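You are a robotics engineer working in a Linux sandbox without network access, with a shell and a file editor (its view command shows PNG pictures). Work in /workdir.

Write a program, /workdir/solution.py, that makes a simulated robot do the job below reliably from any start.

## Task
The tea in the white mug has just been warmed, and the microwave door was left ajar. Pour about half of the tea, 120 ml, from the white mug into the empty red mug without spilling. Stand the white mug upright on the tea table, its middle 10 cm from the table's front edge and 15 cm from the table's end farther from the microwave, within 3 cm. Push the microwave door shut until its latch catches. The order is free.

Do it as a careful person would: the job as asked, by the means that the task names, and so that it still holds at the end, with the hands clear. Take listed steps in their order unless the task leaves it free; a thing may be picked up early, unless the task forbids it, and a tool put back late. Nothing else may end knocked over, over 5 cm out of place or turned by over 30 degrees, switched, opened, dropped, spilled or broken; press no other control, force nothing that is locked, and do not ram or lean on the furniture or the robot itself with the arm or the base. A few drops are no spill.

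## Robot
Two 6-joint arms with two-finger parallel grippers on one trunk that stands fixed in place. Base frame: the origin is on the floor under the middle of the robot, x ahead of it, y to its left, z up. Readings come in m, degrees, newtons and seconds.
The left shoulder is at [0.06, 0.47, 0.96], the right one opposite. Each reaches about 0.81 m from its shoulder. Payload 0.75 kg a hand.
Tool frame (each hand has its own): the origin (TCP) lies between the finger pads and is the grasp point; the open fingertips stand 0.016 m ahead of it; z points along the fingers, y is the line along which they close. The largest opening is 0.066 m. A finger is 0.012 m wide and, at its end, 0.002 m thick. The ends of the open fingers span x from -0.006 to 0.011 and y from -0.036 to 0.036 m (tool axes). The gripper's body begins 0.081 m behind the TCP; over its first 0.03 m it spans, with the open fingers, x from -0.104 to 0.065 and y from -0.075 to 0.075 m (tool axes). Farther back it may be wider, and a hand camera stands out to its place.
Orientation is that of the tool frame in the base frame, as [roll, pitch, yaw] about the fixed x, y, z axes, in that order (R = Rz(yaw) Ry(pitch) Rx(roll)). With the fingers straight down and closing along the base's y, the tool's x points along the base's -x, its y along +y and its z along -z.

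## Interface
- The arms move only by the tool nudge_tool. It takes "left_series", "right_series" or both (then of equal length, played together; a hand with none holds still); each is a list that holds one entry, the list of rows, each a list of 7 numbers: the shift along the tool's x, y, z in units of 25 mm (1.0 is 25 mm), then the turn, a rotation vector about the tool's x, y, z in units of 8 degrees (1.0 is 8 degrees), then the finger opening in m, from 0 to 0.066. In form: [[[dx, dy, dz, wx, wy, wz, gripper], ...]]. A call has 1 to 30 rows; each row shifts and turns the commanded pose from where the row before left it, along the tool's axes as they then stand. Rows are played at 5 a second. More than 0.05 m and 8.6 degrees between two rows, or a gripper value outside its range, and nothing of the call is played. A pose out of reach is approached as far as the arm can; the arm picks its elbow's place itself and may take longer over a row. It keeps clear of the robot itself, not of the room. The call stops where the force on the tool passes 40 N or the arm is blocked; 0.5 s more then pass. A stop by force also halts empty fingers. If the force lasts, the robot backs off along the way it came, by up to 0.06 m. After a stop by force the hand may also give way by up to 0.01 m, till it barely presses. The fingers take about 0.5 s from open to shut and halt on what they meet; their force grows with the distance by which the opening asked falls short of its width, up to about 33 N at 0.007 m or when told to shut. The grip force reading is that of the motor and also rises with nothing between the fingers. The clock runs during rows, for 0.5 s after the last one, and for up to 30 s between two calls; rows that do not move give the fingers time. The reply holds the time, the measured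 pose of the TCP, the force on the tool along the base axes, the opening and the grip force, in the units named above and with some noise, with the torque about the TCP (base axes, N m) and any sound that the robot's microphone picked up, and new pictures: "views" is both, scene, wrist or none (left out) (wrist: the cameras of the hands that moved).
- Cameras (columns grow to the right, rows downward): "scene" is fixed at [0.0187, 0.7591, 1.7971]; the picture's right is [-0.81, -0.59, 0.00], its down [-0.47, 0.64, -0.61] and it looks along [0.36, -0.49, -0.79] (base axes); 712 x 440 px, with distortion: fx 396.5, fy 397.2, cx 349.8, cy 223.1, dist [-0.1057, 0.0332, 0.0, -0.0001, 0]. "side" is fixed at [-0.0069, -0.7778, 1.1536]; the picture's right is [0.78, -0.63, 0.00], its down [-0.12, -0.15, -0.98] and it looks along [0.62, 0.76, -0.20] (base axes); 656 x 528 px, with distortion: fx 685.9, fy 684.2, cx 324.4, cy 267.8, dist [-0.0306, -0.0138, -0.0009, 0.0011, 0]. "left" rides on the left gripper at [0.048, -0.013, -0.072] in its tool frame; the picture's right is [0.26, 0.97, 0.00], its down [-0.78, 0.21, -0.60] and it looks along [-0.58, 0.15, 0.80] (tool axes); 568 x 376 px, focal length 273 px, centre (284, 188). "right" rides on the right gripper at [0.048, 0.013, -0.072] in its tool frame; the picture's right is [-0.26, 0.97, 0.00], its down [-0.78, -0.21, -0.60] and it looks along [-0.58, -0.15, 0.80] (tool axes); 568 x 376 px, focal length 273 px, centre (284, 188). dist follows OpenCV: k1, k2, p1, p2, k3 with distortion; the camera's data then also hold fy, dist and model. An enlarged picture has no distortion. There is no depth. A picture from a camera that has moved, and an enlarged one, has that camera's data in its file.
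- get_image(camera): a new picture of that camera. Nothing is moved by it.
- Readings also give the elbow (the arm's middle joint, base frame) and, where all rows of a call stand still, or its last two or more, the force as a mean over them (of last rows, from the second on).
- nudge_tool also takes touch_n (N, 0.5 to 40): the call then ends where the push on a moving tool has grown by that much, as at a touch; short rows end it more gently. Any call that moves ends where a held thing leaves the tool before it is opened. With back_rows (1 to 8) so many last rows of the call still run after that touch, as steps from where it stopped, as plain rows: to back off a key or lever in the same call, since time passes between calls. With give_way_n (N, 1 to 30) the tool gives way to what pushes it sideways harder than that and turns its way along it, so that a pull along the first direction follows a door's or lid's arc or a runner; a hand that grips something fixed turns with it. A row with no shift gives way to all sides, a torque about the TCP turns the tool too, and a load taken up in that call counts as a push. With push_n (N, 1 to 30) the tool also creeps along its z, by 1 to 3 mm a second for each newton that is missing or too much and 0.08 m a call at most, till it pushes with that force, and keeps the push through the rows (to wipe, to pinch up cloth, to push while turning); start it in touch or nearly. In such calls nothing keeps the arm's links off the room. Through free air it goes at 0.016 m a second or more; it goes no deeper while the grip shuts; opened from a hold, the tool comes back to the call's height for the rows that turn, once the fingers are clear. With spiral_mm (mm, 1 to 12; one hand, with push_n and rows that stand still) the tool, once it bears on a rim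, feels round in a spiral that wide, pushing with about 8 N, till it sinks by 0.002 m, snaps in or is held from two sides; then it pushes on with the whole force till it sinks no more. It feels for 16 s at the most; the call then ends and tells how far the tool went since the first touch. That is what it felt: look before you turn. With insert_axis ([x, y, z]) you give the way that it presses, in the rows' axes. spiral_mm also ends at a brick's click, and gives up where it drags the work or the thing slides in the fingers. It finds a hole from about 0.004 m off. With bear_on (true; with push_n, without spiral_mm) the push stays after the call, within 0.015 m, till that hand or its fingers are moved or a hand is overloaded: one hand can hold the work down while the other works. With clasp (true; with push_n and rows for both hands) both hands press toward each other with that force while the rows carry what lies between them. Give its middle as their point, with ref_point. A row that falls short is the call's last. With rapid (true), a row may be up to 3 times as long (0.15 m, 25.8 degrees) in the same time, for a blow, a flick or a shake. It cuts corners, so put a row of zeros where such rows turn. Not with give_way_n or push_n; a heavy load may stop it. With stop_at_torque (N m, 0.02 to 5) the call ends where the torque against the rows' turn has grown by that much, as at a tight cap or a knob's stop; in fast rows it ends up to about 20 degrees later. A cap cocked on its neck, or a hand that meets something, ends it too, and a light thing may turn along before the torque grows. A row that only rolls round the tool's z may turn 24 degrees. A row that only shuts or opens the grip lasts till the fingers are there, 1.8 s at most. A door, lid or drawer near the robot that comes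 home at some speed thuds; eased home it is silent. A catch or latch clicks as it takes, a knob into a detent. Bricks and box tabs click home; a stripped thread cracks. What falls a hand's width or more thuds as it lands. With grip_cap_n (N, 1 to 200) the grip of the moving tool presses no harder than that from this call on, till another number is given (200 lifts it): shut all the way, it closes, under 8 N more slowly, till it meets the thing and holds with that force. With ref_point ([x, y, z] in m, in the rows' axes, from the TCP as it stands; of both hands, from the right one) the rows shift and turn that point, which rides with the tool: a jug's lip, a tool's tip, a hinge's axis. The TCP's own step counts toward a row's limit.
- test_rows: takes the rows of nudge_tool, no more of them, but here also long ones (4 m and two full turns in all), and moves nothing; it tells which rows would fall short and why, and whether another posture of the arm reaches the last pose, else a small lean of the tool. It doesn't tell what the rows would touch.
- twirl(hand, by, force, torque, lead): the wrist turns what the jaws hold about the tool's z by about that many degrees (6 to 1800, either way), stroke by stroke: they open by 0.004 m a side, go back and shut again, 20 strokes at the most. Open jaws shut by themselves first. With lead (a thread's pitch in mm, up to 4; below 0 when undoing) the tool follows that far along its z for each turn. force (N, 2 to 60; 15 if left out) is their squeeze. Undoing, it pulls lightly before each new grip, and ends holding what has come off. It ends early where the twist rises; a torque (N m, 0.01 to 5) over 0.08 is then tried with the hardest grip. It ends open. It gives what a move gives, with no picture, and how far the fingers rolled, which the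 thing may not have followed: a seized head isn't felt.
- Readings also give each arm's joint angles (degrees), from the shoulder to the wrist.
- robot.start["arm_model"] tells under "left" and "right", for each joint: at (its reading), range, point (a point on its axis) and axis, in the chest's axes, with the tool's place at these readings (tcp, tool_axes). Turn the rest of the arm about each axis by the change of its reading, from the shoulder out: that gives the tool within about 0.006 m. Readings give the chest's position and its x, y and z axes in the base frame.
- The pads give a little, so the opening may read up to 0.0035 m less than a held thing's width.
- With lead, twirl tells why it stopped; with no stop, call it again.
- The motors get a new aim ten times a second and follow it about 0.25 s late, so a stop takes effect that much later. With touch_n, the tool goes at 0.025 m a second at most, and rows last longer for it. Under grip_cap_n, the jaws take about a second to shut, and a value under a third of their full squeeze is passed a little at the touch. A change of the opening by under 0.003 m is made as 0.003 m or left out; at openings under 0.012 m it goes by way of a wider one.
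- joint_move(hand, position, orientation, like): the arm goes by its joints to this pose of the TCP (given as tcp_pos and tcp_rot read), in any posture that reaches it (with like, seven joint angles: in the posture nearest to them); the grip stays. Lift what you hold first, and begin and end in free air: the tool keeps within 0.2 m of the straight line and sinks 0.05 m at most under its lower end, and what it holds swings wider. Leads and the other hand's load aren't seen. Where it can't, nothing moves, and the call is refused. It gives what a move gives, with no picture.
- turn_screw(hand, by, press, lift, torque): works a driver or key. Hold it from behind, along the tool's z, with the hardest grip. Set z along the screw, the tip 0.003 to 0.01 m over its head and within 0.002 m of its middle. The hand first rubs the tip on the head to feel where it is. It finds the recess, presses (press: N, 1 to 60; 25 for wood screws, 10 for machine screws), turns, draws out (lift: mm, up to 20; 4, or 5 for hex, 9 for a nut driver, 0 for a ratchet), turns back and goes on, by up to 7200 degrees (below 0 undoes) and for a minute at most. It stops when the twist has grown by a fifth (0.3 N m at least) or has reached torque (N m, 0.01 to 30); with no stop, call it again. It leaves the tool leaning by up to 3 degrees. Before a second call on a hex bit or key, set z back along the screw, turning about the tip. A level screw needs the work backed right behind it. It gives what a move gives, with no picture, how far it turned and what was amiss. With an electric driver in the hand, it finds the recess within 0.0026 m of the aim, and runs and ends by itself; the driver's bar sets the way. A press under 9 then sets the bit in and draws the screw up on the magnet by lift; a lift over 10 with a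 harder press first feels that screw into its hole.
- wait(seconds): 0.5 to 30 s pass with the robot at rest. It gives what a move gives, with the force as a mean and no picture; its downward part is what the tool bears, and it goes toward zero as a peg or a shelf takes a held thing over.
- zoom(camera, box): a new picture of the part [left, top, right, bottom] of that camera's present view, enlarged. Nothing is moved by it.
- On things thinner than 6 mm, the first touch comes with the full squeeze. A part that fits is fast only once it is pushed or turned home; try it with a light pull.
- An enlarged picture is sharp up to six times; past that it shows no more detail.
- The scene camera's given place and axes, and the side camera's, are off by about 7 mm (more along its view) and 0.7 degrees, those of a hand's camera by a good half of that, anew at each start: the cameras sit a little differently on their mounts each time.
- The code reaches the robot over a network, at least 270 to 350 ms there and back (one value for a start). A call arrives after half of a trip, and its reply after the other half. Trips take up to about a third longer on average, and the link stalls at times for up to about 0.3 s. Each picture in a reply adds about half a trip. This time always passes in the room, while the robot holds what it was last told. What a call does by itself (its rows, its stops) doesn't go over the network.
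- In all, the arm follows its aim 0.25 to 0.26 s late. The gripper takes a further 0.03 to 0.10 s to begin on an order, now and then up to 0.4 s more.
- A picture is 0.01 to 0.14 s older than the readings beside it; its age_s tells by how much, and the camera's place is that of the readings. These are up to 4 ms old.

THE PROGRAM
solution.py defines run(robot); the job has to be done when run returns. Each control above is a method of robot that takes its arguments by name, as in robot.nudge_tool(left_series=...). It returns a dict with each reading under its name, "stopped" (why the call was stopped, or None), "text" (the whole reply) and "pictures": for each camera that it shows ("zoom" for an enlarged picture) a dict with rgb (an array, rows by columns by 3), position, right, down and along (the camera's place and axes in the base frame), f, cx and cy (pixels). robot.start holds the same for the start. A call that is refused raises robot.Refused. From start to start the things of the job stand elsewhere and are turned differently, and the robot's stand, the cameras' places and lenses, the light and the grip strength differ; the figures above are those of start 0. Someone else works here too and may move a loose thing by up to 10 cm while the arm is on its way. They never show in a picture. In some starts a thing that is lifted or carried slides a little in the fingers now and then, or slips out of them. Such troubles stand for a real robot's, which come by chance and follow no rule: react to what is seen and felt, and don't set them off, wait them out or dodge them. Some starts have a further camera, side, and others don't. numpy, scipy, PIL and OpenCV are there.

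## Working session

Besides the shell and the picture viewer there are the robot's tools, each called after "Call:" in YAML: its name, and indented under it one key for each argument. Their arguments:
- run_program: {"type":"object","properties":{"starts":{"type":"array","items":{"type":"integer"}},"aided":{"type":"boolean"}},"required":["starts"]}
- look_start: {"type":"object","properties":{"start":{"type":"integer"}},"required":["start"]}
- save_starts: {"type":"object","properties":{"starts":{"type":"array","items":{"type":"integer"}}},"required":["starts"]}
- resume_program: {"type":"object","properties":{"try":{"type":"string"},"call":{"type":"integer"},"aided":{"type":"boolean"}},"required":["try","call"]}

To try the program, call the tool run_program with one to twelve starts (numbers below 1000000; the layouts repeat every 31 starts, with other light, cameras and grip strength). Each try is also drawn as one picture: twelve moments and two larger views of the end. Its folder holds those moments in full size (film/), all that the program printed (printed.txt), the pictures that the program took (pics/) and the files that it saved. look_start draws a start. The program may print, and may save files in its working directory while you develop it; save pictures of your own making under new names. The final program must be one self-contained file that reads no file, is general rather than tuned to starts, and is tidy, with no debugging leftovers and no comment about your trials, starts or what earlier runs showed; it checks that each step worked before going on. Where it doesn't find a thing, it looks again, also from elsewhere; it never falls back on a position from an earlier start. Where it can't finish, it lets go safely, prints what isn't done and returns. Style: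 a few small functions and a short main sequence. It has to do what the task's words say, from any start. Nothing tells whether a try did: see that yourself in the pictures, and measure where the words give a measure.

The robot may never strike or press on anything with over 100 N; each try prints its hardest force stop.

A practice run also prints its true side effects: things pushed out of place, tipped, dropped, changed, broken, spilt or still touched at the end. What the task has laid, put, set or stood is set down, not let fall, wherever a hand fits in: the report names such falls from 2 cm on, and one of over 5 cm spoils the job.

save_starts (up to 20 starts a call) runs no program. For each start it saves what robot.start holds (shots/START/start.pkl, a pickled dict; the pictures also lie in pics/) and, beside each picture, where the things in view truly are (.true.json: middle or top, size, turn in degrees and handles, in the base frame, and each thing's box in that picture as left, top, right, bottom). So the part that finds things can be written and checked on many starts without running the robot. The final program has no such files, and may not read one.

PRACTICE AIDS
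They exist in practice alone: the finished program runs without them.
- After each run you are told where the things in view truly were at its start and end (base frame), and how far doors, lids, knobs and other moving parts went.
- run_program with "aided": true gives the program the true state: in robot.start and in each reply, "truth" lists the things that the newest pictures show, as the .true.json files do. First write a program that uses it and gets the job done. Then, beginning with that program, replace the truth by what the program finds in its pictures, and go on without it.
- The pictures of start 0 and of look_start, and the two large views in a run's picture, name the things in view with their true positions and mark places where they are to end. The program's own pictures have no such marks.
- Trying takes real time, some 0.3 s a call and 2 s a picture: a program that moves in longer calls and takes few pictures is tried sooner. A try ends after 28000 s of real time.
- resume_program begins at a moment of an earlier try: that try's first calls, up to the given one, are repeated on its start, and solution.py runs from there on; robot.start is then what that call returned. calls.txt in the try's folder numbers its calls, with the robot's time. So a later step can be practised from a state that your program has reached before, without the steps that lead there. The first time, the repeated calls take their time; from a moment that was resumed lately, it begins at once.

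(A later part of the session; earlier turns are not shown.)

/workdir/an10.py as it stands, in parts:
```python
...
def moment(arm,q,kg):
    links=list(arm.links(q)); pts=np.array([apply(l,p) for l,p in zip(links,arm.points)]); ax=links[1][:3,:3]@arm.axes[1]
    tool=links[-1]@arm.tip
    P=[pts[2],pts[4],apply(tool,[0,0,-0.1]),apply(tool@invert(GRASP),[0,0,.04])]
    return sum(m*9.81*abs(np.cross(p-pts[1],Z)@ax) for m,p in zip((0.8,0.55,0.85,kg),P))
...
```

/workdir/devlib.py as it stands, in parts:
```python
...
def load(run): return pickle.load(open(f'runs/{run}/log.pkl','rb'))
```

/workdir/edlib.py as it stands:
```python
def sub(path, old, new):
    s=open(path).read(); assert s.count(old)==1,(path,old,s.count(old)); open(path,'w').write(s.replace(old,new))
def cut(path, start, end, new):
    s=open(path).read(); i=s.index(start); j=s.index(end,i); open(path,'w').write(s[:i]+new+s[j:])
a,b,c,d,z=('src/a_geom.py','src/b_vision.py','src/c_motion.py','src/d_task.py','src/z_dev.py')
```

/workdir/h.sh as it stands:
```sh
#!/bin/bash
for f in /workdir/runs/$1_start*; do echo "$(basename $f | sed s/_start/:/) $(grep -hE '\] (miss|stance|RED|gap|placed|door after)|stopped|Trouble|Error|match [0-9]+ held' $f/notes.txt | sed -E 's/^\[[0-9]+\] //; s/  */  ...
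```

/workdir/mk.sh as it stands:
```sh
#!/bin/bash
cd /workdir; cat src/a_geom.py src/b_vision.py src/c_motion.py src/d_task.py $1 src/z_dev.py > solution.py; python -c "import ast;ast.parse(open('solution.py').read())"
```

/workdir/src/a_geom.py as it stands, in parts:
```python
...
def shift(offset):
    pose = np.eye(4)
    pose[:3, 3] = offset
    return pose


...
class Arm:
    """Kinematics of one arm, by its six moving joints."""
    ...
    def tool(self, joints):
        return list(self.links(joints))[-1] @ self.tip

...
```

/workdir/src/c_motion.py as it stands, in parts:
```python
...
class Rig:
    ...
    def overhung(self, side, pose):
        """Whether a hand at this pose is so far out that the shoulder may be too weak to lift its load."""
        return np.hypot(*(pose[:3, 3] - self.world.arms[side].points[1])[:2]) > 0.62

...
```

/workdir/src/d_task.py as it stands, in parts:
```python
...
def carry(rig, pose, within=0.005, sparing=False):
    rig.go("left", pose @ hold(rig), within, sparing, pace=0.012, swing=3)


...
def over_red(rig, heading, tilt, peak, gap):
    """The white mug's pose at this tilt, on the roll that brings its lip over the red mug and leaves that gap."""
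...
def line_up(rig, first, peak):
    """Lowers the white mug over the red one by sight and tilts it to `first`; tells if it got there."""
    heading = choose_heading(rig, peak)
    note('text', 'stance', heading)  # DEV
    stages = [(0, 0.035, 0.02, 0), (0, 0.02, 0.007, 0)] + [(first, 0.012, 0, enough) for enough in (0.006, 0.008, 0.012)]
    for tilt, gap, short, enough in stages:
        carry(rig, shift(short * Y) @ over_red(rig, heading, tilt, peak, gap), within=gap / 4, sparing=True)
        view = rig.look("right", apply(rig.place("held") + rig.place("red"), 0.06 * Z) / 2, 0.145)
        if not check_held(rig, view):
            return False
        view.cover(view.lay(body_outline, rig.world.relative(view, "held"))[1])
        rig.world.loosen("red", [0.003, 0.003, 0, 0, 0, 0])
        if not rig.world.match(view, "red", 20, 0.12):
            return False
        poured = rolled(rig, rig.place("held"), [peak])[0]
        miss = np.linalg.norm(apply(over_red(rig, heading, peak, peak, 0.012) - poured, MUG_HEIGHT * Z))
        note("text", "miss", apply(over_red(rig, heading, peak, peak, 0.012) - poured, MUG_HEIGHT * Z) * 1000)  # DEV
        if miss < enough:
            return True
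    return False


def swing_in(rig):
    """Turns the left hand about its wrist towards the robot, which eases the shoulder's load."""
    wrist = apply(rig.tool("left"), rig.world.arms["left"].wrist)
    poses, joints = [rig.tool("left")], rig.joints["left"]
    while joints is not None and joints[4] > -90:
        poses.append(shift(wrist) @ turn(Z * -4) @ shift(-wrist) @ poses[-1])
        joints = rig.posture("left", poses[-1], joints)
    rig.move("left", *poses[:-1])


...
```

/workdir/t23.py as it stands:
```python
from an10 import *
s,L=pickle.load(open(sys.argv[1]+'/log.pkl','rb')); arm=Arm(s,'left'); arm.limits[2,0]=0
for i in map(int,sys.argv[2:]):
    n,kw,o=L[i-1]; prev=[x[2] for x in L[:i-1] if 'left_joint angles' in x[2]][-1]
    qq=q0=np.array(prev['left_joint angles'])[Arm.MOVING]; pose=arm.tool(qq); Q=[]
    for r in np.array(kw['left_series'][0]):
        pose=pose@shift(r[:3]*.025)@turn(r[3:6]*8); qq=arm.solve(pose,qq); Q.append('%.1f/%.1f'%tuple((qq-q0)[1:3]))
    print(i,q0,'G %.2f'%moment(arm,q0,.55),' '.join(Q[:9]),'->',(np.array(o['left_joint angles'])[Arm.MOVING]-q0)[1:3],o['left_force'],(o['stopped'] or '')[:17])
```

```bash
cd /workdir; python t23.py runs/032_start36 148 149 150; grep -m3 stairs runs/032_start36/notes.txt; python - <<'E'
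from an10 import *
s,L=pickle.load(open('runs/032_start36/log.pkl','rb')); arm=Arm(s,'left')
for q,kg in (([50,48,64,-99,-86,20],.55),([50,48,64,-99,-86,20],.43),([50,46,67,-99,-86,20],.55),([50,42,71,-99,-86,20],.55),([50,51,59,-99,-86,20],.55),([50,51,71,-99,-86,20],.55),([50,51,59,-99,-100,20],.55)):
    q=np.array(q,float); print(q,kg,'%.2f'%moment(arm,q,kg),arm.tool(q)[:3,3])
E
grep -h -A3 "stairs" runs/031_start67/notes.txt runs/025_start67/notes.txt | sed 's/  */ /g' | cut -c1-150 | head -12
```

```text
148 [ 50.5  51.1  59.  -98.9 -86.1  20.5] G 13.02 -1.9/-1.4 -2.8/-1.9 -3.7/-1.8 -4.5/-2.0 -5.3/-1.7 -6.1/-2.0 -7.0/-1.8 -7.8/-2.1 -8.7/-1.8 -> [-0.3 -1.1] [2.6, -2.1, -2.7] stopped in row 8 
149 [ 46.9  50.8  57.9 -99.9 -86.2  26.6] G 13.05 -1.9/-1.3 -3.7/-1.9 -4.6/-1.8 -5.4/-1.9 -6.2/-1.7 -7.0/-2.0 -7.8/-1.7 -8.6/-2.0 -9.5/-1.7 -> [-0.1 -0.9] [4.8, -4.4, -2.0] stopped in row 6 
150 [  45.6   50.7   57.  -100.9  -86.4   30.5] G 13.07 -1.9/-1.3 -3.7/-1.9 -4.6/-1.8 -5.3/-1.9 -6.2/-1.7 -7.0/-2.0 -7.8/-1.7 -8.6/-2.0 -9.5/-1.7 -> [-0.2 -0.8] [5.4, -4.7, -1.0] stopped in row 6 
[71]   stairs [ 32.  48.  92. -51. -52. -18.] [ 32.  37.  94. -58. -47.  -9.] True
[76]   stairs [ 48.  42.  70. -98. -88.  17.] [  3.  26. 115. -77. -70. -12.] True
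[147]   stairs [ 50.  51.  59. -99. -86.  20.] [  4.  26. 115. -78. -70. -12.] True
[ 50.  48.  64. -99. -86.  20.] 0.55 12.73 [ 0.26 -0.07  0.97]
[ 50.  48.  64. -99. -86.  20.] 0.43 12.02 [ 0.26 -0.07  0.97]
[ 50.  46.  67. -99. -86.  20.] 0.55 12.53 [ 0.25 -0.07  0.97]
[ 50.  42.  71. -99. -86.  20.] 0.55 12.20 [ 0.24 -0.06  0.99]
[ 50.  51.  59. -99. -86.  20.] 0.55 13.02 [ 0.27 -0.08  0.97]
[ 50.  51.  71. -99. -86.  20.] 0.55 12.44 [ 0.24 -0.06  0.91]
[  50.   51.   59.  -99. -100.   20.] 0.55 12.56 [ 0.24 -0.05  0.98]
[67] stairs [ 53. 48. 65. -100. -88. 16.] [ 4. 26. 116. -78. -70. -14.] True
[70] mv l t 140 [0.498 0.251 0.939] err [6.4 6.4 1.1] [-0.6 -0.5 0.7] q [ 3. 27. 115. -77. -71. -14.] F [1.8, -0.4, 2.5] 0.0091 
[71] match 28 red 1.00 0.75 [ 0.5134 -0.1098 0.78 0. 0. -0.0829] 
[71] level 29 red 36.5 step 19.02
```

```bash
cd /workdir; python - <<'E'
from edlib import *
sub(d,"joints[4] > -90:","joints[4] > -99:")
sub(d,'''    stages = [(0, 0.035, 0.02, 0), (0, 0.02, 0.007, 0)] + [(first, 0.012, 0, enough) for enough in (0.006, 0.008, 0.012)]
    for tilt, gap, short, enough in stages:
        carry(rig, shift(short * Y) @ over_red(rig, heading, tilt, peak, gap), within=gap / 4, sparing=True)
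''','''    for tilt, gap, short, enough in ((0, 0.035, 0.02, 0), (first, 0.024, 0.006, 0), (first, 0.012, 0, 0.0065),
                                     (first, 0.012, 0, 0.009), (first, 0.012, 0, 0.012)):
        within = max(gap / 4, 0.007 * rig.overhung("left", rig.tool("left")))  # an overhung arm sinks with each move
        carry(rig, shift(short * Y) @ over_red(rig, heading, tilt, peak, gap), within, sparing=True)
''')
E
./mk.sh
```

```text
(no output)
```

Call:
run_program:
  starts: [129,144,135,136,137,138]

```text
start 129: the program ran to its end; ended at 186 s after 90 calls; force stops 0; side effects: none; picture: runs/033_start129/film.png
truly, at the start (base frame, m): mug middle [0.547, 0.023, 0.827], turned 180.0 degrees; mug middle [0.495, -0.114, 0.827], turned -173.0 degrees; microwave door middle [0.602, -0.129, 0.916], turned to 20.0 degrees (shut 0.0, open 100.0); microwave power dial middle [0.63, -0.353, 0.967], turned to 180.0 degrees (shut 0.0, open 180.0); teaspoon middle [0.51, -0.289, 0.787], turned -90.0 degrees; microwave timer dial middle [0.63, -0.353, 0.874], turned to 0.0 degrees (shut 0.0, open 300.0)
truly, at the end (base frame, m): mug middle [0.547, 0.237, 0.827], turned -179.0 degrees; mug middle [0.495, -0.114, 0.827], turned -173.0 degrees; microwave door middle [0.658, -0.134, 0.916], turned to -0.0 degrees (shut 0.0, open 100.0); microwave power dial middle [0.63, -0.353, 0.967], turned to 180.0 degrees (shut 0.0, open 180.0); microwave timer dial middle [0.63, -0.353, 0.874], turned to 0.0 degrees (shut 0.0, open 300.0); teaspoon middle [0.51, -0.289, 0.787], turned -90.0 degrees; mug middle [0.8, -0.132, 1.087], turned 90.0 degrees; sponge middle [0.611, -0.424, 0.796]; kettle switch middle [0.713, 0.193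, 0.818], turned to 0.0 degrees (shut 0.0, open 14.0); kettle lid middle [0.811, 0.245, 0.995], turned to -0.0 degrees (shut 0.0, open 82.0)
truly, parts that move: microwave door turns from 0 (shut) to 100 (open) degrees: 20 at the start, -0 to 20 on the way, -0 at the end; microwave power dial turns from 0 (shut) to 180 (open) degrees: 180 at the start, 180 to 180 on the way, 180 at the end; microwave timer dial turns from 0 (shut) to 300 (open) degrees: 0 at the start, 0 to 0 on the way, 0 at the end; kettle lid turns from 0 (shut) to 82 (open) degrees: -0 at the start, -0 to -0 on the way, -0 at the end; kettle switch turns from 0 (shut) to 14 (open) degrees: 0 at the start, 0 to 0 on the way, 0 at the end; microwave turntable turns from 0 (shut) to 90 (open) degrees: 0 at the start, 0 to 0 on the way, 0 at the end

start 144: the program ran to its end; ended at 170 s after 87 calls; force stops 0; side effects: none; picture: runs/033_start144/film.png
truly, at the start (base frame, m): mug middle [0.526, 0.019, 0.827], turned 180.0 degrees; mug middle [0.511, -0.107, 0.827], turned -139.0 degrees; microwave door middle [0.602, -0.129, 0.916], turned to 20.0 degrees (shut 0.0, open 100.0); teaspoon middle [0.51, -0.273, 0.787], turned -90.0 degrees; microwave power dial middle [0.63, -0.353, 0.967], turned to 180.0 degrees (shut 0.0, open 180.0); microwave timer dial middle [0.63, -0.353, 0.874], turned to 0.0 degrees (shut 0.0, open 300.0)
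truly, at the end (base frame, m): mug middle [0.548, 0.234, 0.827], turned -180.0 degrees; mug middle [0.511, -0.107, 0.827], turned -139.0 degrees; tea table top [0.56, -0.05, 0.78], turned 90.0 degrees; microwave door middle [0.658, -0.134, 0.916], turned to -0.0 degrees (shut 0.0, open 100.0); microwave power dial middle [0.63, -0.353, 0.967], turned to 180.0 degrees (shut 0.0, open 180.0); microwave timer dial middle [0.63, -0.353, 0.874], turned to 0.0 degrees (shut 0.0, open 300.0); mug middle [0.8, -0.132, 1.087], turned 90.0 degrees; teaspoon middle [0.51, -0.273, 0.787], turned -90.0 degrees; sponge middle [0.611, -0.424, 0.796]; kettle switch middle [0.713, 0.193, 0.818], turned to 0.0 degrees (shut 0.0, open 14.0); microwave turntable middle [0.793, -0.142, 0.828], turned to 0.0 degrees (shut 0.0, open 90.0); kettle lid middle [0.811, 0.245, 0.995], turned to -0.0 degrees (shut 0.0, open 82.0)
truly, parts that move: microwave door turns from 0 (shut) to 100 (open) degrees: 20 at the start, -0 to 20 on the way, -0 at the end; microwave power dial turns from 0 (shut) to 180 (open) degrees: 180 at the start, 180 to 180 on the way, 180 at the end; microwave timer dial turns from 0 (shut) to 300 (open) degrees: 0 at the start, 0 to 0 on the way, 0 at the end; kettle lid turns from 0 (shut) to 82 (open) degrees: -0 at the start, -0 to -0 on the way, -0 at the end; kettle switch turns from 0 (shut) to 14 (open) degrees: 0 at the start, 0 to 0 on the way, 0 at the end; microwave turntable turns from 0 (shut) to 90 (open) degrees: 0 at the start, 0 to 0 on the way, 0 at the end

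start 135: the program ran to its end; ended at 183 s after 90 calls; force stops 0; side effects: none; picture: runs/033_start135/film.png
truly, at the start (base frame, m): mug middle [0.595, 0.126, 0.827], turned 180.0 degrees; mug middle [0.581, 0.004, 0.827], turned -110.0 degrees; microwave door middle [0.652, -0.029, 0.916], turned to 20.0 degrees (shut 0.0, open 100.0); teaspoon middle [0.56, -0.166, 0.787], turned -90.0 degrees; microwave power dial middle [0.68, -0.253, 0.967], turned to 180.0 degrees (shut 0.0, open 180.0)
truly, at the end (base frame, m): mug middle [0.593, 0.346, 0.827], turned 163.0 degrees; mug middle [0.581, 0.004, 0.827], turned -110.0 degrees; tea table top [0.61, 0.05, 0.78], turned 90.0 degrees; microwave door middle [0.708, -0.034, 0.916], turned to -0.0 degrees (shut 0.0, open 100.0); microwave power dial middle [0.68, -0.253, 0.967], turned to 180.0 degrees (shut 0.0, open 180.0); microwave timer dial middle [0.68, -0.253, 0.874], turned to 0.0 degrees (shut 0.0, open 300.0); mug middle [0.85, -0.032, 1.087], turned 90.0 degrees; teaspoon middle [0.56, -0.166, 0.787], turned -90.0 degrees; sponge middle [0.661, -0.324, 0.796]; microwave turntable middle [0.843, -0.042, 0.828], turned to 0.0 degrees (shut 0.0, open 90.0); kettle switch middle [0.763, 0.293, 0.818], turned to 0.0 degrees (shut 0.0, open 14.0); kettle lid middle [0.861, 0.345, 0.995], turned to -0.0 degrees (shut 0.0, open 82.0)
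truly, parts that move: microwave door turns from 0 (shut) to 100 (open) degrees: 20 at the start, -0 to 20 on the way, -0 at the end; microwave power dial turns from 0 (shut) to 180 (open) degrees: 180 at the start, 180 to 180 on the way, 180 at the end; kettle switch turns from 0 (shut) to 14 (open) degrees: 0 at the start, 0 to 0 on the way, 0 at the end; kettle lid turns from 0 (shut) to 82 (open) degrees: -0 at the start, -0 to -0 on the way, -0 at the end; microwave timer dial turns from 0 (shut) to 300 (open) degrees: 0 at the start, 0 to 0 on the way, 0 at the end; microwave turntable turns from 0 (shut) to 90 (open) degrees: 0 at the start, 0 to 0 on the way, 0 at the end

start 136: the program ran to its end; ended at 168 s after 84 calls; force stops 0; side effects: none; picture: runs/033_start136/film.png
truly, at the start (base frame, m): mug middle [0.587, 0.265, 0.827], turned 180.0 degrees; mug middle [0.593, 0.125, 0.827], turned 103.0 degrees; tea table top [0.61, 0.05, 0.78], turned 90.0 degrees; microwave door middle [0.652, -0.029, 0.916], turned to 20.0 degrees (shut 0.0, open 100.0); teaspoon middle [0.56, -0.155, 0.787], turned -90.0 degrees; microwave power dial middle [0.68, -0.253, 0.967], turned to 180.0 degrees (shut 0.0, open 180.0)
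truly, at the end (base frame, m): mug middle [0.599, 0.344, 0.827], turned -176.0 degrees; mug middle [0.593, 0.125, 0.827], turned 103.0 degrees; tea table top [0.61, 0.05, 0.78], turned 90.0 degrees; microwave door middle [0.708, -0.034, 0.916], turned to -0.0 degrees (shut 0.0, open 100.0); microwave power dial middle [0.68, -0.253, 0.967], turned to 180.0 degrees (shut 0.0, open 180.0); mug middle [0.85, -0.032, 1.087], turned 90.0 degrees; microwave timer dial middle [0.68, -0.253, 0.874], turned to 0.0 degrees (shut 0.0, open 300.0); teaspoon middle [0.56, -0.155, 0.787], turned -90.0 degrees; microwave turntable middle [0.843, -0.042, 0.828], turned to 0.0 degrees (shut 0.0, open 90.0); kettle switch middle [0.763, 0.293, 0.818], turned to 0.0 degrees (shut 0.0, open 14.0); sponge middle [0.661, -0.324, 0.796]; kettle lid middle [0.861, 0.345, 0.995], turned to -0.0 degrees (shut 0.0, open 82.0)
truly, parts that move: microwave door turns from 0 (shut) to 100 (open) degrees: 20 at the start, -0 to 20 on the way, -0 at the end; microwave power dial turns from 0 (shut) to 180 (open) degrees: 180 at the start, 180 to 180 on the way, 180 at the end; kettle switch turns from 0 (shut) to 14 (open) degrees: 0 at the start, 0 to 0 on the way, 0 at the end; kettle lid turns from 0 (shut) to 82 (open) degrees: -0 at the start, -0 to -0 on the way, -0 at the end; microwave timer dial turns from 0 (shut) to 300 (open) degrees: 0 at the start, 0 to 0 on the way, 0 at the end; microwave turntable turns from 0 (shut) to 90 (open) degrees: 0 at the start, 0 to 0 on the way, 0 at the end

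start 137: the program ran to its end; ended at 150 s after 82 calls; force stops 0; side effects: none; picture: runs/033_start137/film.png
truly, at the start (base frame, m): mug middle [0.54, 0.207, 0.827], turned -180.0 degrees; mug middle [0.523, 0.068, 0.827], turned -6.0 degrees; microwave door middle [0.602, -0.079, 0.916], turned to 20.0 degrees (shut 0.0, open 100.0); microwave power dial middle [0.631, -0.303, 0.967], turned to 180.0 degrees (shut 0.0, open 180.0); teaspoon middle [0.51, -0.144, 0.787], turned -90.0 degrees; microwave timer dial middle [0.631, -0.303, 0.874], turned to 0.0 degrees (shut 0.0, open 300.0)
truly, at the end (base frame, m): mug middle [0.546, 0.293, 0.827], turned 170.0 degrees; mug middle [0.523, 0.068, 0.827], turned -6.0 degrees; tea table top [0.56, 0.0, 0.78], turned 90.0 degrees; microwave door middle [0.658, -0.084, 0.916], turned to -0.0 degrees (shut 0.0, open 100.0); mug middle [0.8, -0.082, 1.087], turned 90.0 degrees; teaspoon middle [0.51, -0.144, 0.787], turned -90.0 degrees; kettle switch middle [0.713, 0.243, 0.818], turned to 0.0 degrees (shut 0.0, open 14.0); kettle lid middle [0.81, 0.295, 0.995], turned to -0.0 degrees (shut 0.0, open 82.0)
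truly, parts that move: microwave door turns from 0 (shut) to 100 (open) degrees: 20 at the start, -0 to 20 on the way, -0 at the end; microwave power dial turns from 0 (shut) to 180 (open) degrees: 180 at the start, 180 to 180 on the way, 180 at the end; microwave timer dial turns from 0 (shut) to 300 (open) degrees: 0 at the start, 0 to 0 on the way, 0 at the end; kettle lid turns from 0 (shut) to 82 (open) degrees: -0 at the start, -0 to -0 on the way, -0 at the end; kettle switch turns from 0 (shut) to 14 (open) degrees: 0 at the start, 0 to 0 on the way, 0 at the end; microwave turntable turns from 0 (shut) to 90 (open) degrees: 0 at the start, 0 to 0 on the way, 0 at the end

start 138: the program ran to its end; ended at 157 s after 84 calls; force stops 0; side effects: none; picture: runs/033_start138/film.png
truly, at the start (base frame, m): mug middle [0.511, 0.217, 0.827], turned 180.0 degrees; mug middle [0.57, 0.065, 0.827], turned 25.0 degrees; tea table top [0.56, 0.0, 0.78], turned 90.0 degrees; microwave door middle [0.602, -0.079, 0.916], turned to 20.0 degrees (shut 0.0, open 100.0); teaspoon middle [0.51, -0.119, 0.787], turned -90.0 degrees; microwave power dial middle [0.63, -0.303, 0.967], turned to 180.0 degrees (shut 0.0, open 180.0); microwave timer dial middle [0.63, -0.303, 0.874], turned to 0.0 degrees (shut 0.0, open 300.0)
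truly, at the end (base frame, m): mug middle [0.547, 0.294, 0.827], turned 179.0 degrees; mug middle [0.57, 0.065, 0.827], turned 25.0 degrees; tea table top [0.56, 0.0, 0.78], turned 90.0 degrees; microwave door middle [0.658, -0.084, 0.916], turned to -0.0 degrees (shut 0.0, open 100.0); microwave power dial middle [0.63, -0.303, 0.967], turned to 180.0 degrees (shut 0.0, open 180.0); mug middle [0.8, -0.082, 1.087], turned 90.0 degrees; teaspoon middle [0.51, -0.119, 0.787], turned -90.0 degrees; microwave timer dial middle [0.63, -0.303, 0.874], turned to 0.0 degrees (shut 0.0, open 300.0); microwave turntable middle [0.793, -0.092, 0.828], turned to 0.0 degrees (shut 0.0, open 90.0); kettle switch middle [0.713, 0.243, 0.818], turned to 0.0 degrees (shut 0.0, open 14.0); sponge middle [0.611, -0.374, 0.796]; kettle lid middle [0.811, 0.295, 0.995], turned to -0.0 degrees (shut 0.0, open 82.0)
truly, parts that move: microwave door turns from 0 (shut) to 100 (open) degrees: 20 at the start, 0 to 20 on the way, -0 at the end; microwave power dial turns from 0 (shut) to 180 (open) degrees: 180 at the start, 180 to 180 on the way, 180 at the end; microwave timer dial turns from 0 (shut) to 300 (open) degrees: 0 at the start, 0 to 0 on the way, 0 at the end; kettle lid turns from 0 (shut) to 82 (open) degrees: -0 at the start, -0 to -0 on the way, -0 at the end; kettle switch turns from 0 (shut) to 14 (open) degrees: 0 at the start, 0 to 0 on the way, 0 at the end; microwave turntable turns from 0 (shut) to 90 (open) degrees: 0 at the start, 0 to 0 on the way, 0 at the end
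```

```bash
cd /workdir; ./h.sh 033
```

```text
033:129 door -0 True g0.0098 s176 h0.76(2,2) [-2 -25 -24] h0.78(1,0) [-1 -3 -14] h0.82(2,0) [2 2 -1] RED 123 h0.83(2,0) placed [0.0046 -0.0107]  
033:135 door 0 True g0.009 s168 h0.71(-12,18) [-3 -15 -18] h0.81(-15,18) [-4 -4 -12] h0.78(-15,18) [-2 1 -0] RED 124 h0.75(-20,15) placed [-0. -0.0037]  
033:136 door 0 True g0.0092 s168 h0.76(0,4) [-1 -13 -31] h0.79(3,12) [7 -20 -7] h0.79(4,14) [-0 0 -2] RED 128 h0.86(3,12) placed [0.0055 -0.0025]  
033:137 door 0 True g0.0096 s168 h0.81(4,24) [11 -46 -18] h0.83(4,24) [-6 -4 -18] h0.86(4,24) [-1 0 -0] RED 114 h0.84(-0,20) placed [0.0037 -0.0061]  
033:138 door 0 True g0.0088 s168 h0.78(3,18) [9 -34 -25] h0.75(4,16) [-1 -3 -13] h0.79(4,15) [1 0 1] RED 123 h0.86(-3,16) placed [0.0045 -0.0036]  
033:144 door 0 True g0.0086 s168 h0.82(3,14) [1 -44 -21] h0.80(2,12) [-3 -2 -15] h0.80(2,12) [1 3 0] RED 121 h0.83(3,9) placed [0.0054 -0.0139]  
```

```bash
cd /workdir && ls && cat mk.sh && wc -l src/*.py && cat src/a_geom.py
```

```text
an1.py
an10.py
an11.py
an12.py
an2.py
an3.py
an4.py
an5.py
an6.py
an7.py
an8.py
an9.py
devlib.py
drip.py
e1.py
e2.py
e3.py
e4.py
e5.py
ed.py
edlib.py
ev1.py
g.sh
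h.sh
lay.py
lib0.py
mk.sh
mont.py
pics
pr.sh
replay.py
runs
s.sh
shots
solution.py
src
src_v1
src_v2
start0
summ.py
t1.py
t10.py
t11.py
t12.py
t13.py
t14.py
t15.py
t16.py
t17.py
t18.py
t19.py
t2.py
t20.py
t21.py
t22.py
t23.py
t24.py
t3.py
t4.py
t5.py
t6.py
t7.py
t8.py
t9.py
v
x1.py
x2.py
x2s.py
x3.py
x4.py
x5.py
x6.py
x7.py
x8.py
x9.py
#!/bin/bash
cd /workdir; cat src/a_geom.py src/b_vision.py src/c_motion.py src/d_task.py $1 src/z_dev.py > solution.py; python -c "import ast;ast.parse(open('solution.py').read())"
  131 src/a_geom.py
  321 src/b_vision.py
  180 src/c_motion.py
  417 src/d_task.py
   43 src/z_dev.py
 1092 total
"""Shuts the microwave, pours 120 ml of tea into the red mug and stands the white mug on its spot.

The hands lie some degrees off their readings. So each wrist picture is matched against outlines of
the things in it, and one running estimate holds both the things' places and the arms' errors.
Lengths are in metres, angles in degrees, and poses are 4 x 4 matrices.
"""
import cv2
import numpy as np
from scipy.spatial.transform import Rotation

WANTED_ML = 120
SPOT = np.array([0.10, -0.15, 0.0])  # from the table's front corner at the end far from the microwave

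TABLE_TOP = 0.78
MUG_RADIUS, MUG_FOOT, MUG_HEIGHT, MUG_BORE, MUG_FLOOR = 0.0392, 0.0379, 0.0938, 0.0348, 0.006
HANDLE = np.array([(44, 0, 77.7), (52.5, 0, 79.1), (60.1, 0, 75.7), (67.9, 0, 67.1), (70.8, 0, 56.1),
                   (69.4, 0, 45.5), (62.9, 0, 33.5), (54.7, 0, 22.9), (46.7, 0, 17.7)]) / 1000
HANDLE_HALF_THICK, HANDLE_HALF_WIDE = 0.0048, 0.0071
HANDLE_GAP = (0.004, 0.014)  # the fingers' opening on the handle
CARRY_HEIGHT, LEAN = 0.125, 20
OVERTILT = 5  # tea stands a little over the lip, and a short stroke ends before all of that has run out
MIDDLES = np.array([[0, 0, 0], [0.019, 0, 0]])  # of a mug's body alone, and of body and handle
DOOR_WIDTH, DOOR_FOOT = 0.32, 0.013
FINGER = np.array([(-18.8, 37.7, -33.3), (-1.1, 33, 16.7), (8.5, 33, 16.7), (8.5, 34.9, 16.7),
                   (14.5, 47.8, -13.3)]) / 1000
OPEN = 0.066
X, Y, Z = np.eye(3)


class Trouble(Exception):
    """A step could not be done."""


# ---------------------------------------------------------------- geometry

def unit(v):
    return v / np.linalg.norm(v, axis=-1, keepdims=True)


def shift(offset):
    pose = np.eye(4)
    pose[:3, 3] = offset
    return pose


def turn(vector):
    pose = np.eye(4)
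    pose[:3, :3] = cv2.Rodrigues(np.radians(np.asarray(vector, float)))[0]
    return pose


def invert(pose):
    return np.linalg.inv(pose)


def apply(pose, points):
    return np.asarray(points) @ pose[:3, :3].T + pose[:3, 3]


def rotation_of(pose):
    return Rotation.from_matrix(pose[:3, :3]).as_rotvec(degrees=True)


def heading_of(vector):
    return np.degrees(np.arctan2(vector[1], vector[0]))


def tilt_of(pose):
    return np.degrees(np.arccos(min(1, pose[2, 2])))


def aim(position, heading, pitch, roll=0):
    """A tool pose that points along `heading`, `pitch` below level; at roll 0 the camera is underneath."""
    return shift(position) @ turn(Z * heading) @ turn(Y * (90 + pitch)) @ turn(Z * roll)


def between(start, end, share):
    swing = turn(rotation_of(invert(start) @ end) * share)
    return shift((end - start)[:3, 3] * share) @ start @ swing


GRASP = shift([0.063, 0.002, 0.035]) @ turn(Y * 32) @ aim([0, 0, 0], 90, 33)  # the tool in the mug's frame


class Arm:
    """Kinematics of one arm, by its six moving joints."""
    MOVING = [0, 1, 3, 4, 5, 6]

    def __init__(self, start, side):
        model = start["arm_model"][side]
        chest = shift(start["chest position"])
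        chest[:3, :3] = Rotation.from_matrix(np.transpose(start["chest axes"])).as_matrix()
        self.home, self.limits, axes, points = (
            np.array(model[key], float)[self.MOVING] for key in ("at", "range", "axis", "point"))
        self.limits[2, 0] = 37  # with a straighter elbow the joints' friction reads as a large force
        self.axes, self.points = unit(axes) @ chest[:3, :3].T, apply(chest, points)
        self.tip = chest @ shift(model["tcp"])
        self.tip[:3, :3] = chest[:3, :3] @ Rotation.from_matrix(np.transpose(model["tool_axes"])).as_matrix()
        self.wrist = apply(invert(self.tip), self.points[4])

    def links(self, joints):
        pose = np.eye(4)
        for axis, point, angle in zip(self.axes, self.points, joints - self.home):
            pose = pose @ shift(point) @ turn(axis * angle) @ shift(-point)
            yield pose

    def tool(self, joints):
        return list(self.links(joints))[-1] @ self.tip

    def jacobian(self, joints):
        """The tool's shift and turn for each degree of each joint."""
        links = list(self.links(joints))
        tip = (links[-1] @ self.tip)[:3, 3]
        axes = np.array([link[:3, :3] @ axis for link, axis in zip(links, self.axes)])
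        levers = np.array([tip - apply(link, point) for link, point in zip(links, self.points)])
        return np.hstack([np.radians(np.cross(axes, levers)), axes]).T

    def solve(self, goal, joints):
        """Joint angles near `joints` that put the tool at `goal`, or None."""
        scale = np.array([100, 100, 100, 1, 1, 1])
        for _ in range(40):
            pose = self.tool(joints)
            error = scale * np.r_[(goal - pose)[:3, 3], rotation_of(goal @ invert(pose))]
            if np.abs(error).max() < 0.005:
                inside = (joints > self.limits[:, 0] + 3) & (joints < self.limits[:, 1] - 3)
                return joints if inside.all() else None
            slope = scale[:, None] * self.jacobian(joints)
            step = np.linalg.solve(slope.T @ slope + 1e-4 * np.eye(6), slope.T @ error)
            joints = joints + step * min(1, 15 / np.abs(step).max())
        return None
```

```bash
cd /workdir && cat src/b_vision.py
```

```text
# ---------------------------------------------------------------- outlines
# An outline is an array of short segments, each with its thing on the left as seen from the eye.

def segments(points):
    return np.stack([points[:-1], points[1:]], axis=1)


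def stroke(start, end, count):
    return segments(np.linspace(start, end, count + 1))


def arc(radius, height, start, end, count):
    angle = np.linspace(start, end, count + 1)
    return segments(np.c_[radius * np.cos(angle), radius * np.sin(angle), np.full(count + 1, height)])


def finger_outline(eye):
    one = np.concatenate([stroke(*FINGER[:2], 12), stroke(*FINGER[1:3], 8), stroke(*FINGER[3:], 12)])
    return np.concatenate([one * [1, -1, 1], one[:, ::-1]])


def table_outline(eye):
    return np.concatenate([stroke(0.35 * X, 0 * X, 35), stroke(0 * X, -0.8 * Y, 80)])


def door_outline(eye):
    foot, free = DOOR_FOOT * Z, -DOOR_WIDTH * Y
    return np.concatenate([stroke(foot, foot + free, 50), stroke(foot + free, 0.06 * Z + free, 10)])


def body_outline(eye):
    facing = np.arctan2(eye[1], eye[0])
    half = np.arccos(min(0.9, MUG_RADIUS / np.hypot(*eye[:2])))
    left, right = facing - half, facing + half
    top = arc(MUG_RADIUS, MUG_HEIGHT, right, left + 2 * np.pi * (eye[2] > MUG_HEIGHT), 28)
    foot = arc(MUG_FOOT, 0.002, left, right - 2 * np.pi * (eye[2] < 0), 22)
    return np.concatenate([top, foot[1:-1], stroke(top[-1, 1], foot[0, 0], 18)[1:-1],
                           stroke(foot[-1, 1], top[0, 0], 18)[1:-1]])


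def crosses_body(points, eye):
    """Which points, given in a mug's frame, lie on a line of sight through that mug's body."""
    rays = points + np.linspace(-0.12, 0.12, 81)[:, None, None] * unit(eye - points)
    within = (np.hypot(rays[..., 0], rays[..., 1]) < MUG_RADIUS) & (rays[..., 2] > 0) & (rays[..., 2] < MUG_HEIGHT)
    return within.any(0)


def handle_outline(eye):
    """Both flanks of the handle's bar, where they stand clear of the mug's body."""
    bar = np.array([np.interp(np.linspace(0, 8, 21), range(9), column) for column in HANDLE.T]).T
    along = unit(np.gradient(bar, axis=0))
    flank, thick, wide = unit(np.cross(along, eye - bar)), HANDLE_HALF_THICK * np.cross(along, Y), HANDLE_HALF_WIDE * Y
    a, b = (flank * thick).sum(1, keepdims=True), (flank * wide).sum(1, keepdims=True)
    reach = (a * thick + b * wide) / np.hypot(a, b)
    flanks = np.concatenate([segments(bar + reach), segments(bar - reach)[:, ::-1]])
    return flanks[~crosses_body(flanks.mean(1), eye)]


def white_mug_outline(eye):
    return np.concatenate([body_outline(eye), handle_outline(eye)])


def red_mug_outline(eye):
    facing = np.arctan2(eye[1], eye[0])
    lining = arc(MUG_RADIUS - 0.0015, MUG_HEIGHT - 0.001, facing + 1.3, facing - 1.3, 20)
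    return np.concatenate([body_outline(eye), lining])


# ---------------------------------------------------------------- pictures

def whiteness(light, a, b):
    return light - 1.2 * np.hypot(a, b)


def redness(light, a, b):
    return np.maximum(a, 0.4 * a)


def greenness(light, a, b):
    return 0.6 * light - a - 0.3 * b


def darkness(light, a, b):
    return -light - 0.5 * np.hypot(a, b)


def sample(image, pixels):
    """Image values at these pixels; NaN outside the picture."""
    if not pixels.size:
        return np.zeros(pixels.shape[:-1])
    flat = pixels.reshape(len(pixels), -1, 2).astype(np.float32)
    values = cv2.remap(image, flat, None, cv2.INTER_LINEAR, borderMode=cv2.BORDER_CONSTANT, borderValue=np.nan)
    return values.reshape(pixels.shape[:-1])


class View:
    """A wrist camera's picture, with the joint readings of its moment."""

    def __init__(self, picture, side, joints):
        self.side, self.joints = side, joints
        self.focal, self.centre = picture["f"], np.array([picture["cx"], picture["cy"]])
        self.lab = cv2.cvtColor(picture["rgb"].astype(np.float32) / 255, cv2.COLOR_RGB2Lab)
        self.covered = np.zeros(self.lab.shape[:2], np.uint8)

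    def project(self, points):
        """Pixels of points given in the camera's frame."""
        return self.centre + self.focal * points[..., :2] / np.maximum(points[..., 2:], 0.005)

    def lay(self, outline, pose):
        """Of an outline at this pose before the camera: the points ahead, their pixels and outward normals."""
        outline = outline(invert(pose)[:3, 3])
        outline = outline[apply(pose, outline)[..., 2].min(1) > 0.02]
        ends, points = self.project(apply(pose, outline)), outline.mean(1)
        return points, self.project(apply(pose, points)), unit(ends[:, 1] - ends[:, 0] + 1e-9)[:, ::-1] * [-1, 1]

    def cover(self, pixels):
        """Leaves the hull of these pixels out of all matching."""
        hull = cv2.convexHull(np.clip(pixels, -30000, 30000).astype(np.int32))
        cv2.fillConvexPoly(self.covered, hull, 1)
        cv2.polylines(self.covered, [hull], True, 1, 7)

    def shade(self, colour, blur):
        image = cv2.GaussianBlur(colour(*cv2.split(self.lab)), (0, 0), blur)
        return np.where(self.covered, np.nan, image).astype(np.float32)


def contrast(image, pixels, normals, span):
    """By how much the image is stronger inside an outline than outside."""
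    return sample(image, pixels - span * normals) - sample(image, pixels + span * normals)


def support(image, pixels, normals, span):
    """How well an outline lies on edges; points out of sight count for nothing."""
    return np.nansum(np.tanh(np.maximum(contrast(image, pixels, normals, span), 0) / 25) - 0.25, axis=-1)


# ---------------------------------------------------------------- the running estimate

OUTLINES = {"fingers": finger_outline, "table": table_outline, "door": door_outline, "white": white_mug_outline,
            "held": white_mug_outline, "red": red_mug_outline}
COLOURS = {"fingers": darkness, "table": greenness, "door": darkness, "white": whiteness, "held": whiteness,
           "red": redness}
FINE = np.linspace(-0.008, 0.008, 9)
SLOTS = {name: slice(6 * i, 6 * i + 6) for i, name in enumerate(
    ["left", "right", "left camera", "right camera", "table", "door", "white", "held", "red"])}


def pose_of(numbers):
    return shift(numbers[:3]) @ turn(np.r_[numbers[3:5], 0]) @ turn(Z * numbers[5])


def numbers_of(pose):
    lean = unit(np.cross(Z, pose[:3, 2]) + 1e-12) * tilt_of(pose)
    return np.r_[pose[:3, 3], lean[:2], heading_of((turn(-lean) @ pose)[:, 0])]


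class World:
    """A Gaussian estimate of the joints' offsets, the cameras' mounts and the things' poses."""

    def __init__(self, start):
        self.arms = {side: Arm(start, side) for side in ("left", "right")}
        self.mean, self.spread = np.zeros(6 * len(SLOTS)), np.eye(6 * len(SLOTS)) * 1e-12
        self.mounts, self.travelled, self.outlines = {}, {}, dict(OUTLINES)
        self.random = np.random.default_rng(0)
        for side, arm in self.arms.items():
            picture = start["pictures"][side]
            camera = shift(picture["position"])
            camera[:3, :3] = Rotation.from_matrix(np.c_[picture["right"], picture["down"], picture["along"]]).as_matrix()
            self.mounts[side], self.travelled[side] = invert(arm.tool(arm.home)) @ camera, 0
            self.assume(side + " camera", np.zeros(6), [0.003, 0.003, 0.005, 0.4, 0.4, 0.4])
            errors = np.linalg.inv(arm.jacobian(arm.home)) * [0.004, 0.004, 0.004, 2.5, 2.5, 3.5]
            self.spread[SLOTS[side], SLOTS[side]] = errors @ errors.T + 0.1 * np.eye(6)

    def assume(self, name, mean, deviation):
        slot = SLOTS[name]
        self.spread[slot], self.spread[:, slot] = 0, 0
        self.mean[slot], self.spread[slot, slot] = mean, np.diag(np.square(deviation) + 1e-12)

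    def loosen(self, name, deviation):
        self.spread[SLOTS[name], SLOTS[name]] += np.diag(np.square(deviation))

    def tool(self, side, joints, state=None):
        state = self.mean if state is None else state
        return self.arms[side].tool(joints[side] + state[SLOTS[side]])

    def camera(self, side, joints, state=None):
        state = self.mean if state is None else state
        return self.tool(side, joints, state) @ self.mounts[side] @ pose_of(state[SLOTS[side + " camera"]])

    def place(self, name, joints=None, state=None):
        state = self.mean if state is None else state
        pose = pose_of(state[SLOTS[name]])
        if name == "held":  # its numbers tell how the mug has shifted and turned in the fingers, about the TCP
            return self.tool("left", joints, state) @ invert(GRASP) @ shift(GRASP[:3, 3]) @ pose @ shift(-GRASP[:3, 3])
        return pose

    def relative(self, view, name, state=None):
        """A thing's pose in the frame of the view's camera."""
        state = self.mean if state is None else state
        if name == "fingers":
            return invert(self.mounts[view.side] @ pose_of(state[SLOTS[view.side + " camera"]]))
        return invert(self.camera(view.side, view.joints, state)) @ self.place(name, view.joints, state)

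    def view(self, picture, side, joints):
        """Takes in a picture; the joints' offsets have drifted a little on the way to it."""
        for arm, degrees in self.travelled.items():
            self.loosen(arm, np.full(6, 0.25 * min(1, degrees / 40) ** 0.5))
            self.travelled[arm] = 0
        view = View(picture, side, joints)
        for mirror in ([1, 1, 1], [1, -1, 1]):
            pixels = view.project(apply(self.relative(view, "fingers"), FINGER * mirror))
            view.cover(np.r_[pixels, pixels[[1, 3]] + 20 * (pixels[[0, 4]] - pixels[[1, 3]])])
        return view

    def trace(self, view, name, state):
        """A thing's outline in the picture: pixels, outward normals, and the pixels' slope by the state."""
        middle, pixels, normals = view.lay(self.outlines[name], self.relative(view, name, state))
        slope = np.zeros(pixels.shape + state.shape)
        for slot in {view.side + " camera", view.side, name, "left" if name == "held" else name} & set(SLOTS):
            for i in range(SLOTS[slot].start, SLOTS[slot].stop):
                nudged = self.relative(view, name, state + 1e-5 * (np.arange(len(state)) == i))
                slope[..., i] = (view.project(apply(nudged, middle)) - pixels) / 1e-5
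        return pixels, normals, slope

    def roam(self, view, name, state, reach):
        """A random search, coarse to fine, for the state that lays the outline on edges of its colour."""
        prior, root = np.linalg.inv(self.spread), np.linalg.cholesky(self.spread)
        while reach > 1.5:
            pixels, normals, slope = self.trace(view, name, state)
            span = np.clip(reach / 3, 1.5, 5)
            image = view.shade(COLOURS[name], span / 2)
            inside = np.isfinite(sample(image, pixels))
            if inside.sum() < 10:
                break
            across = np.einsum("nd,ndk->nk", normals[inside], slope[inside]) @ root / inside.sum() ** 0.5
            effects, ways = (part[:6] for part in np.linalg.svd(across, full_matrices=False)[1:])
            sizes = (effects > 0.3) / np.sqrt(0.5 + (effects / reach) ** 2)
            steps = self.random.standard_normal((1500, 6)) * sizes @ ways @ root.T
            score = support(image, pixels + np.tensordot(steps, slope, (1, 2)), normals, span)
            off = state + steps - self.mean
            best = np.argsort(((off @ prior) * off).sum(1) * 0.25 - score)[:5]
            state, reach = state + steps[best[:1 if reach > 6 else 5]].mean(0), reach / 1.7
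        return state

    def settle(self, view, name, state):
        """Draws the outline onto the nearest edges; gives state, spread and the shares in view and on edges."""
        prior, scale = np.linalg.inv(self.spread), (view.focal / 273) ** 0.5
        image = view.shade(COLOURS[name], 0.8 * scale)
        for reach in scale * np.array([5, 4, 3, 2.5, 2.5]):
            pixels, normals, slope = self.trace(view, name, state)
            offsets = np.linspace(-reach, reach, 41)
            found = contrast(image, pixels + offsets[:, None, None] * normals, normals, scale)
            inside, found = np.isfinite(found).all(0), np.nan_to_num(found)
            miss, strength = offsets[found.argmax(0)], np.clip(found.max(0) / 8, 0, 1)
            weight = inside * strength ** 2 * (1 - (miss / reach) ** 2) ** 2
            across = np.einsum("nd,ndk->nk", normals, slope)
            spread = np.linalg.inv(prior + across.T * weight @ across / scale ** 2)
            state = state + spread @ (across.T * weight @ miss / scale ** 2 - prior @ (state - self.mean))
        return state, spread, inside.mean(), weight.sum() / max(1, inside.sum())

    def match(self, view, name, reach=30, least=0.3, strict=0.55, guesses=None):
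        """Finds a thing within about `reach` pixels of its estimate, or of guessed changes to it; tells if it did."""
        starts = np.tile(self.mean, (len(guesses or [0]), 1))
        if guesses:
            starts[:, SLOTS[name]] += guesses
        fits = [self.settle(view, name, self.roam(view, name, start, reach)) for start in starts]
        state, spread, in_view, on_edges = max(fits, key=lambda fit: fit[3] * (fit[2] >= least))
        note("match", name, view, in_view, on_edges, self, state)  # DEV
        if in_view < least or on_edges < strict:
            return False
        self.mean, self.spread = state, (spread + spread.T) / 2
        return True

    def likeliest(self, view, name, outline, poses, span):
        """The pose at which an outline lies best on edges of a thing's colour, and how well."""
        camera, image = invert(self.camera(view.side, view.joints)), view.shade(COLOURS[name], span / 2)
        scores = [support(image, *view.lay(outline, camera @ pose)[1:], span) for pose in poses]
        return poses[np.argmax(scores)], max(scores)

    def find_mug(self, view, name):
        """Searches the table's front half for a mug's body and checks its wall's colour; tells if it is there."""
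        pose = self.place("table")
        for xs, ys, span in ((np.arange(0.03, 0.3, 0.01), np.arange(-0.87, 0, 0.01), 4), (FINE, FINE, 2)):
            pose = self.likeliest(view, name, body_outline, [pose @ shift([x, y, 0]) for x in xs for y in ys], span)[0]
        self.assume(name, numbers_of(pose), [0.005, 0.005, 0, 0, 0, 0])
        self.outlines["white"] = body_outline if name == "white" else self.outlines["white"]
        pose = self.relative(view, name)
        wall = MUG_RADIUS * unit(invert(pose)[:3, 3] * [1, 1, 0]) + np.linspace(0.2, 0.8, 7)[:, None] * MUG_HEIGHT * Z
        tone = sample(view.shade(COLOURS[name], 2), view.project(apply(pose, wall)))
        note("text", "wall", name, tone.round())  # DEV
        return (tone > 15).sum() >= 4 and self.match(view, name, 5, 0.6)

    def find_handle(self, view):
        """Searches round the white mug's body for its handle; tells if it is there."""
        poses = [self.place("white") @ turn(Z * angle) for angle in range(0, 360, 2)]
        pose, score = self.likeliest(view, "white", handle_outline, poses, 4)
        note("text", "handle", score, numbers_of(pose)[5])  # DEV
        self.mean[SLOTS["white"]], self.outlines["white"] = numbers_of(pose), white_mug_outline
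        self.loosen("white", [0, 0, 0, 0, 0, 5])
        return score > 10 and self.match(view, "white", 10)

    def tea_in(self, view, name):
        """The millilitres in an upright mug, from where its far wall meets the tea; None if that is not seen."""
        pose = self.relative(view, name)
        eye = invert(pose)[:3, 3]
        far = np.arctan2(-eye[1], -eye[0])
        heights = np.arange(MUG_FLOOR - 0.01, MUG_HEIGHT - 0.005, 0.00025)
        wall = np.array([arc(MUG_BORE, height, far - 0.7, far + 0.7, 24).mean(1) for height in heights])
        exits = wall + (eye - wall) * ((MUG_HEIGHT - wall[..., 2:]) / (eye[2] - wall[..., 2:]))
        tone = sample(view.shade(whiteness, 0.8), view.project(apply(pose, wall)))
        tone[np.hypot(exits[..., 0], exits[..., 1]) > MUG_BORE - 0.001] = np.nan
        rise = tone[8:] - tone[:-8]
        seen = np.isfinite(rise).sum(1) >= 8
        if not seen.any():
            return None
        steps = np.nanmedian(rise[seen], axis=1)
        level = heights[4:-4][seen][steps.argmax()]
        note("level", name, view, level, steps.max(), heights, tone)  # DEV
        return 1e6 * np.pi * MUG_BORE ** 2 * (level - MUG_FLOOR) if steps.max() > 10 else None
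```

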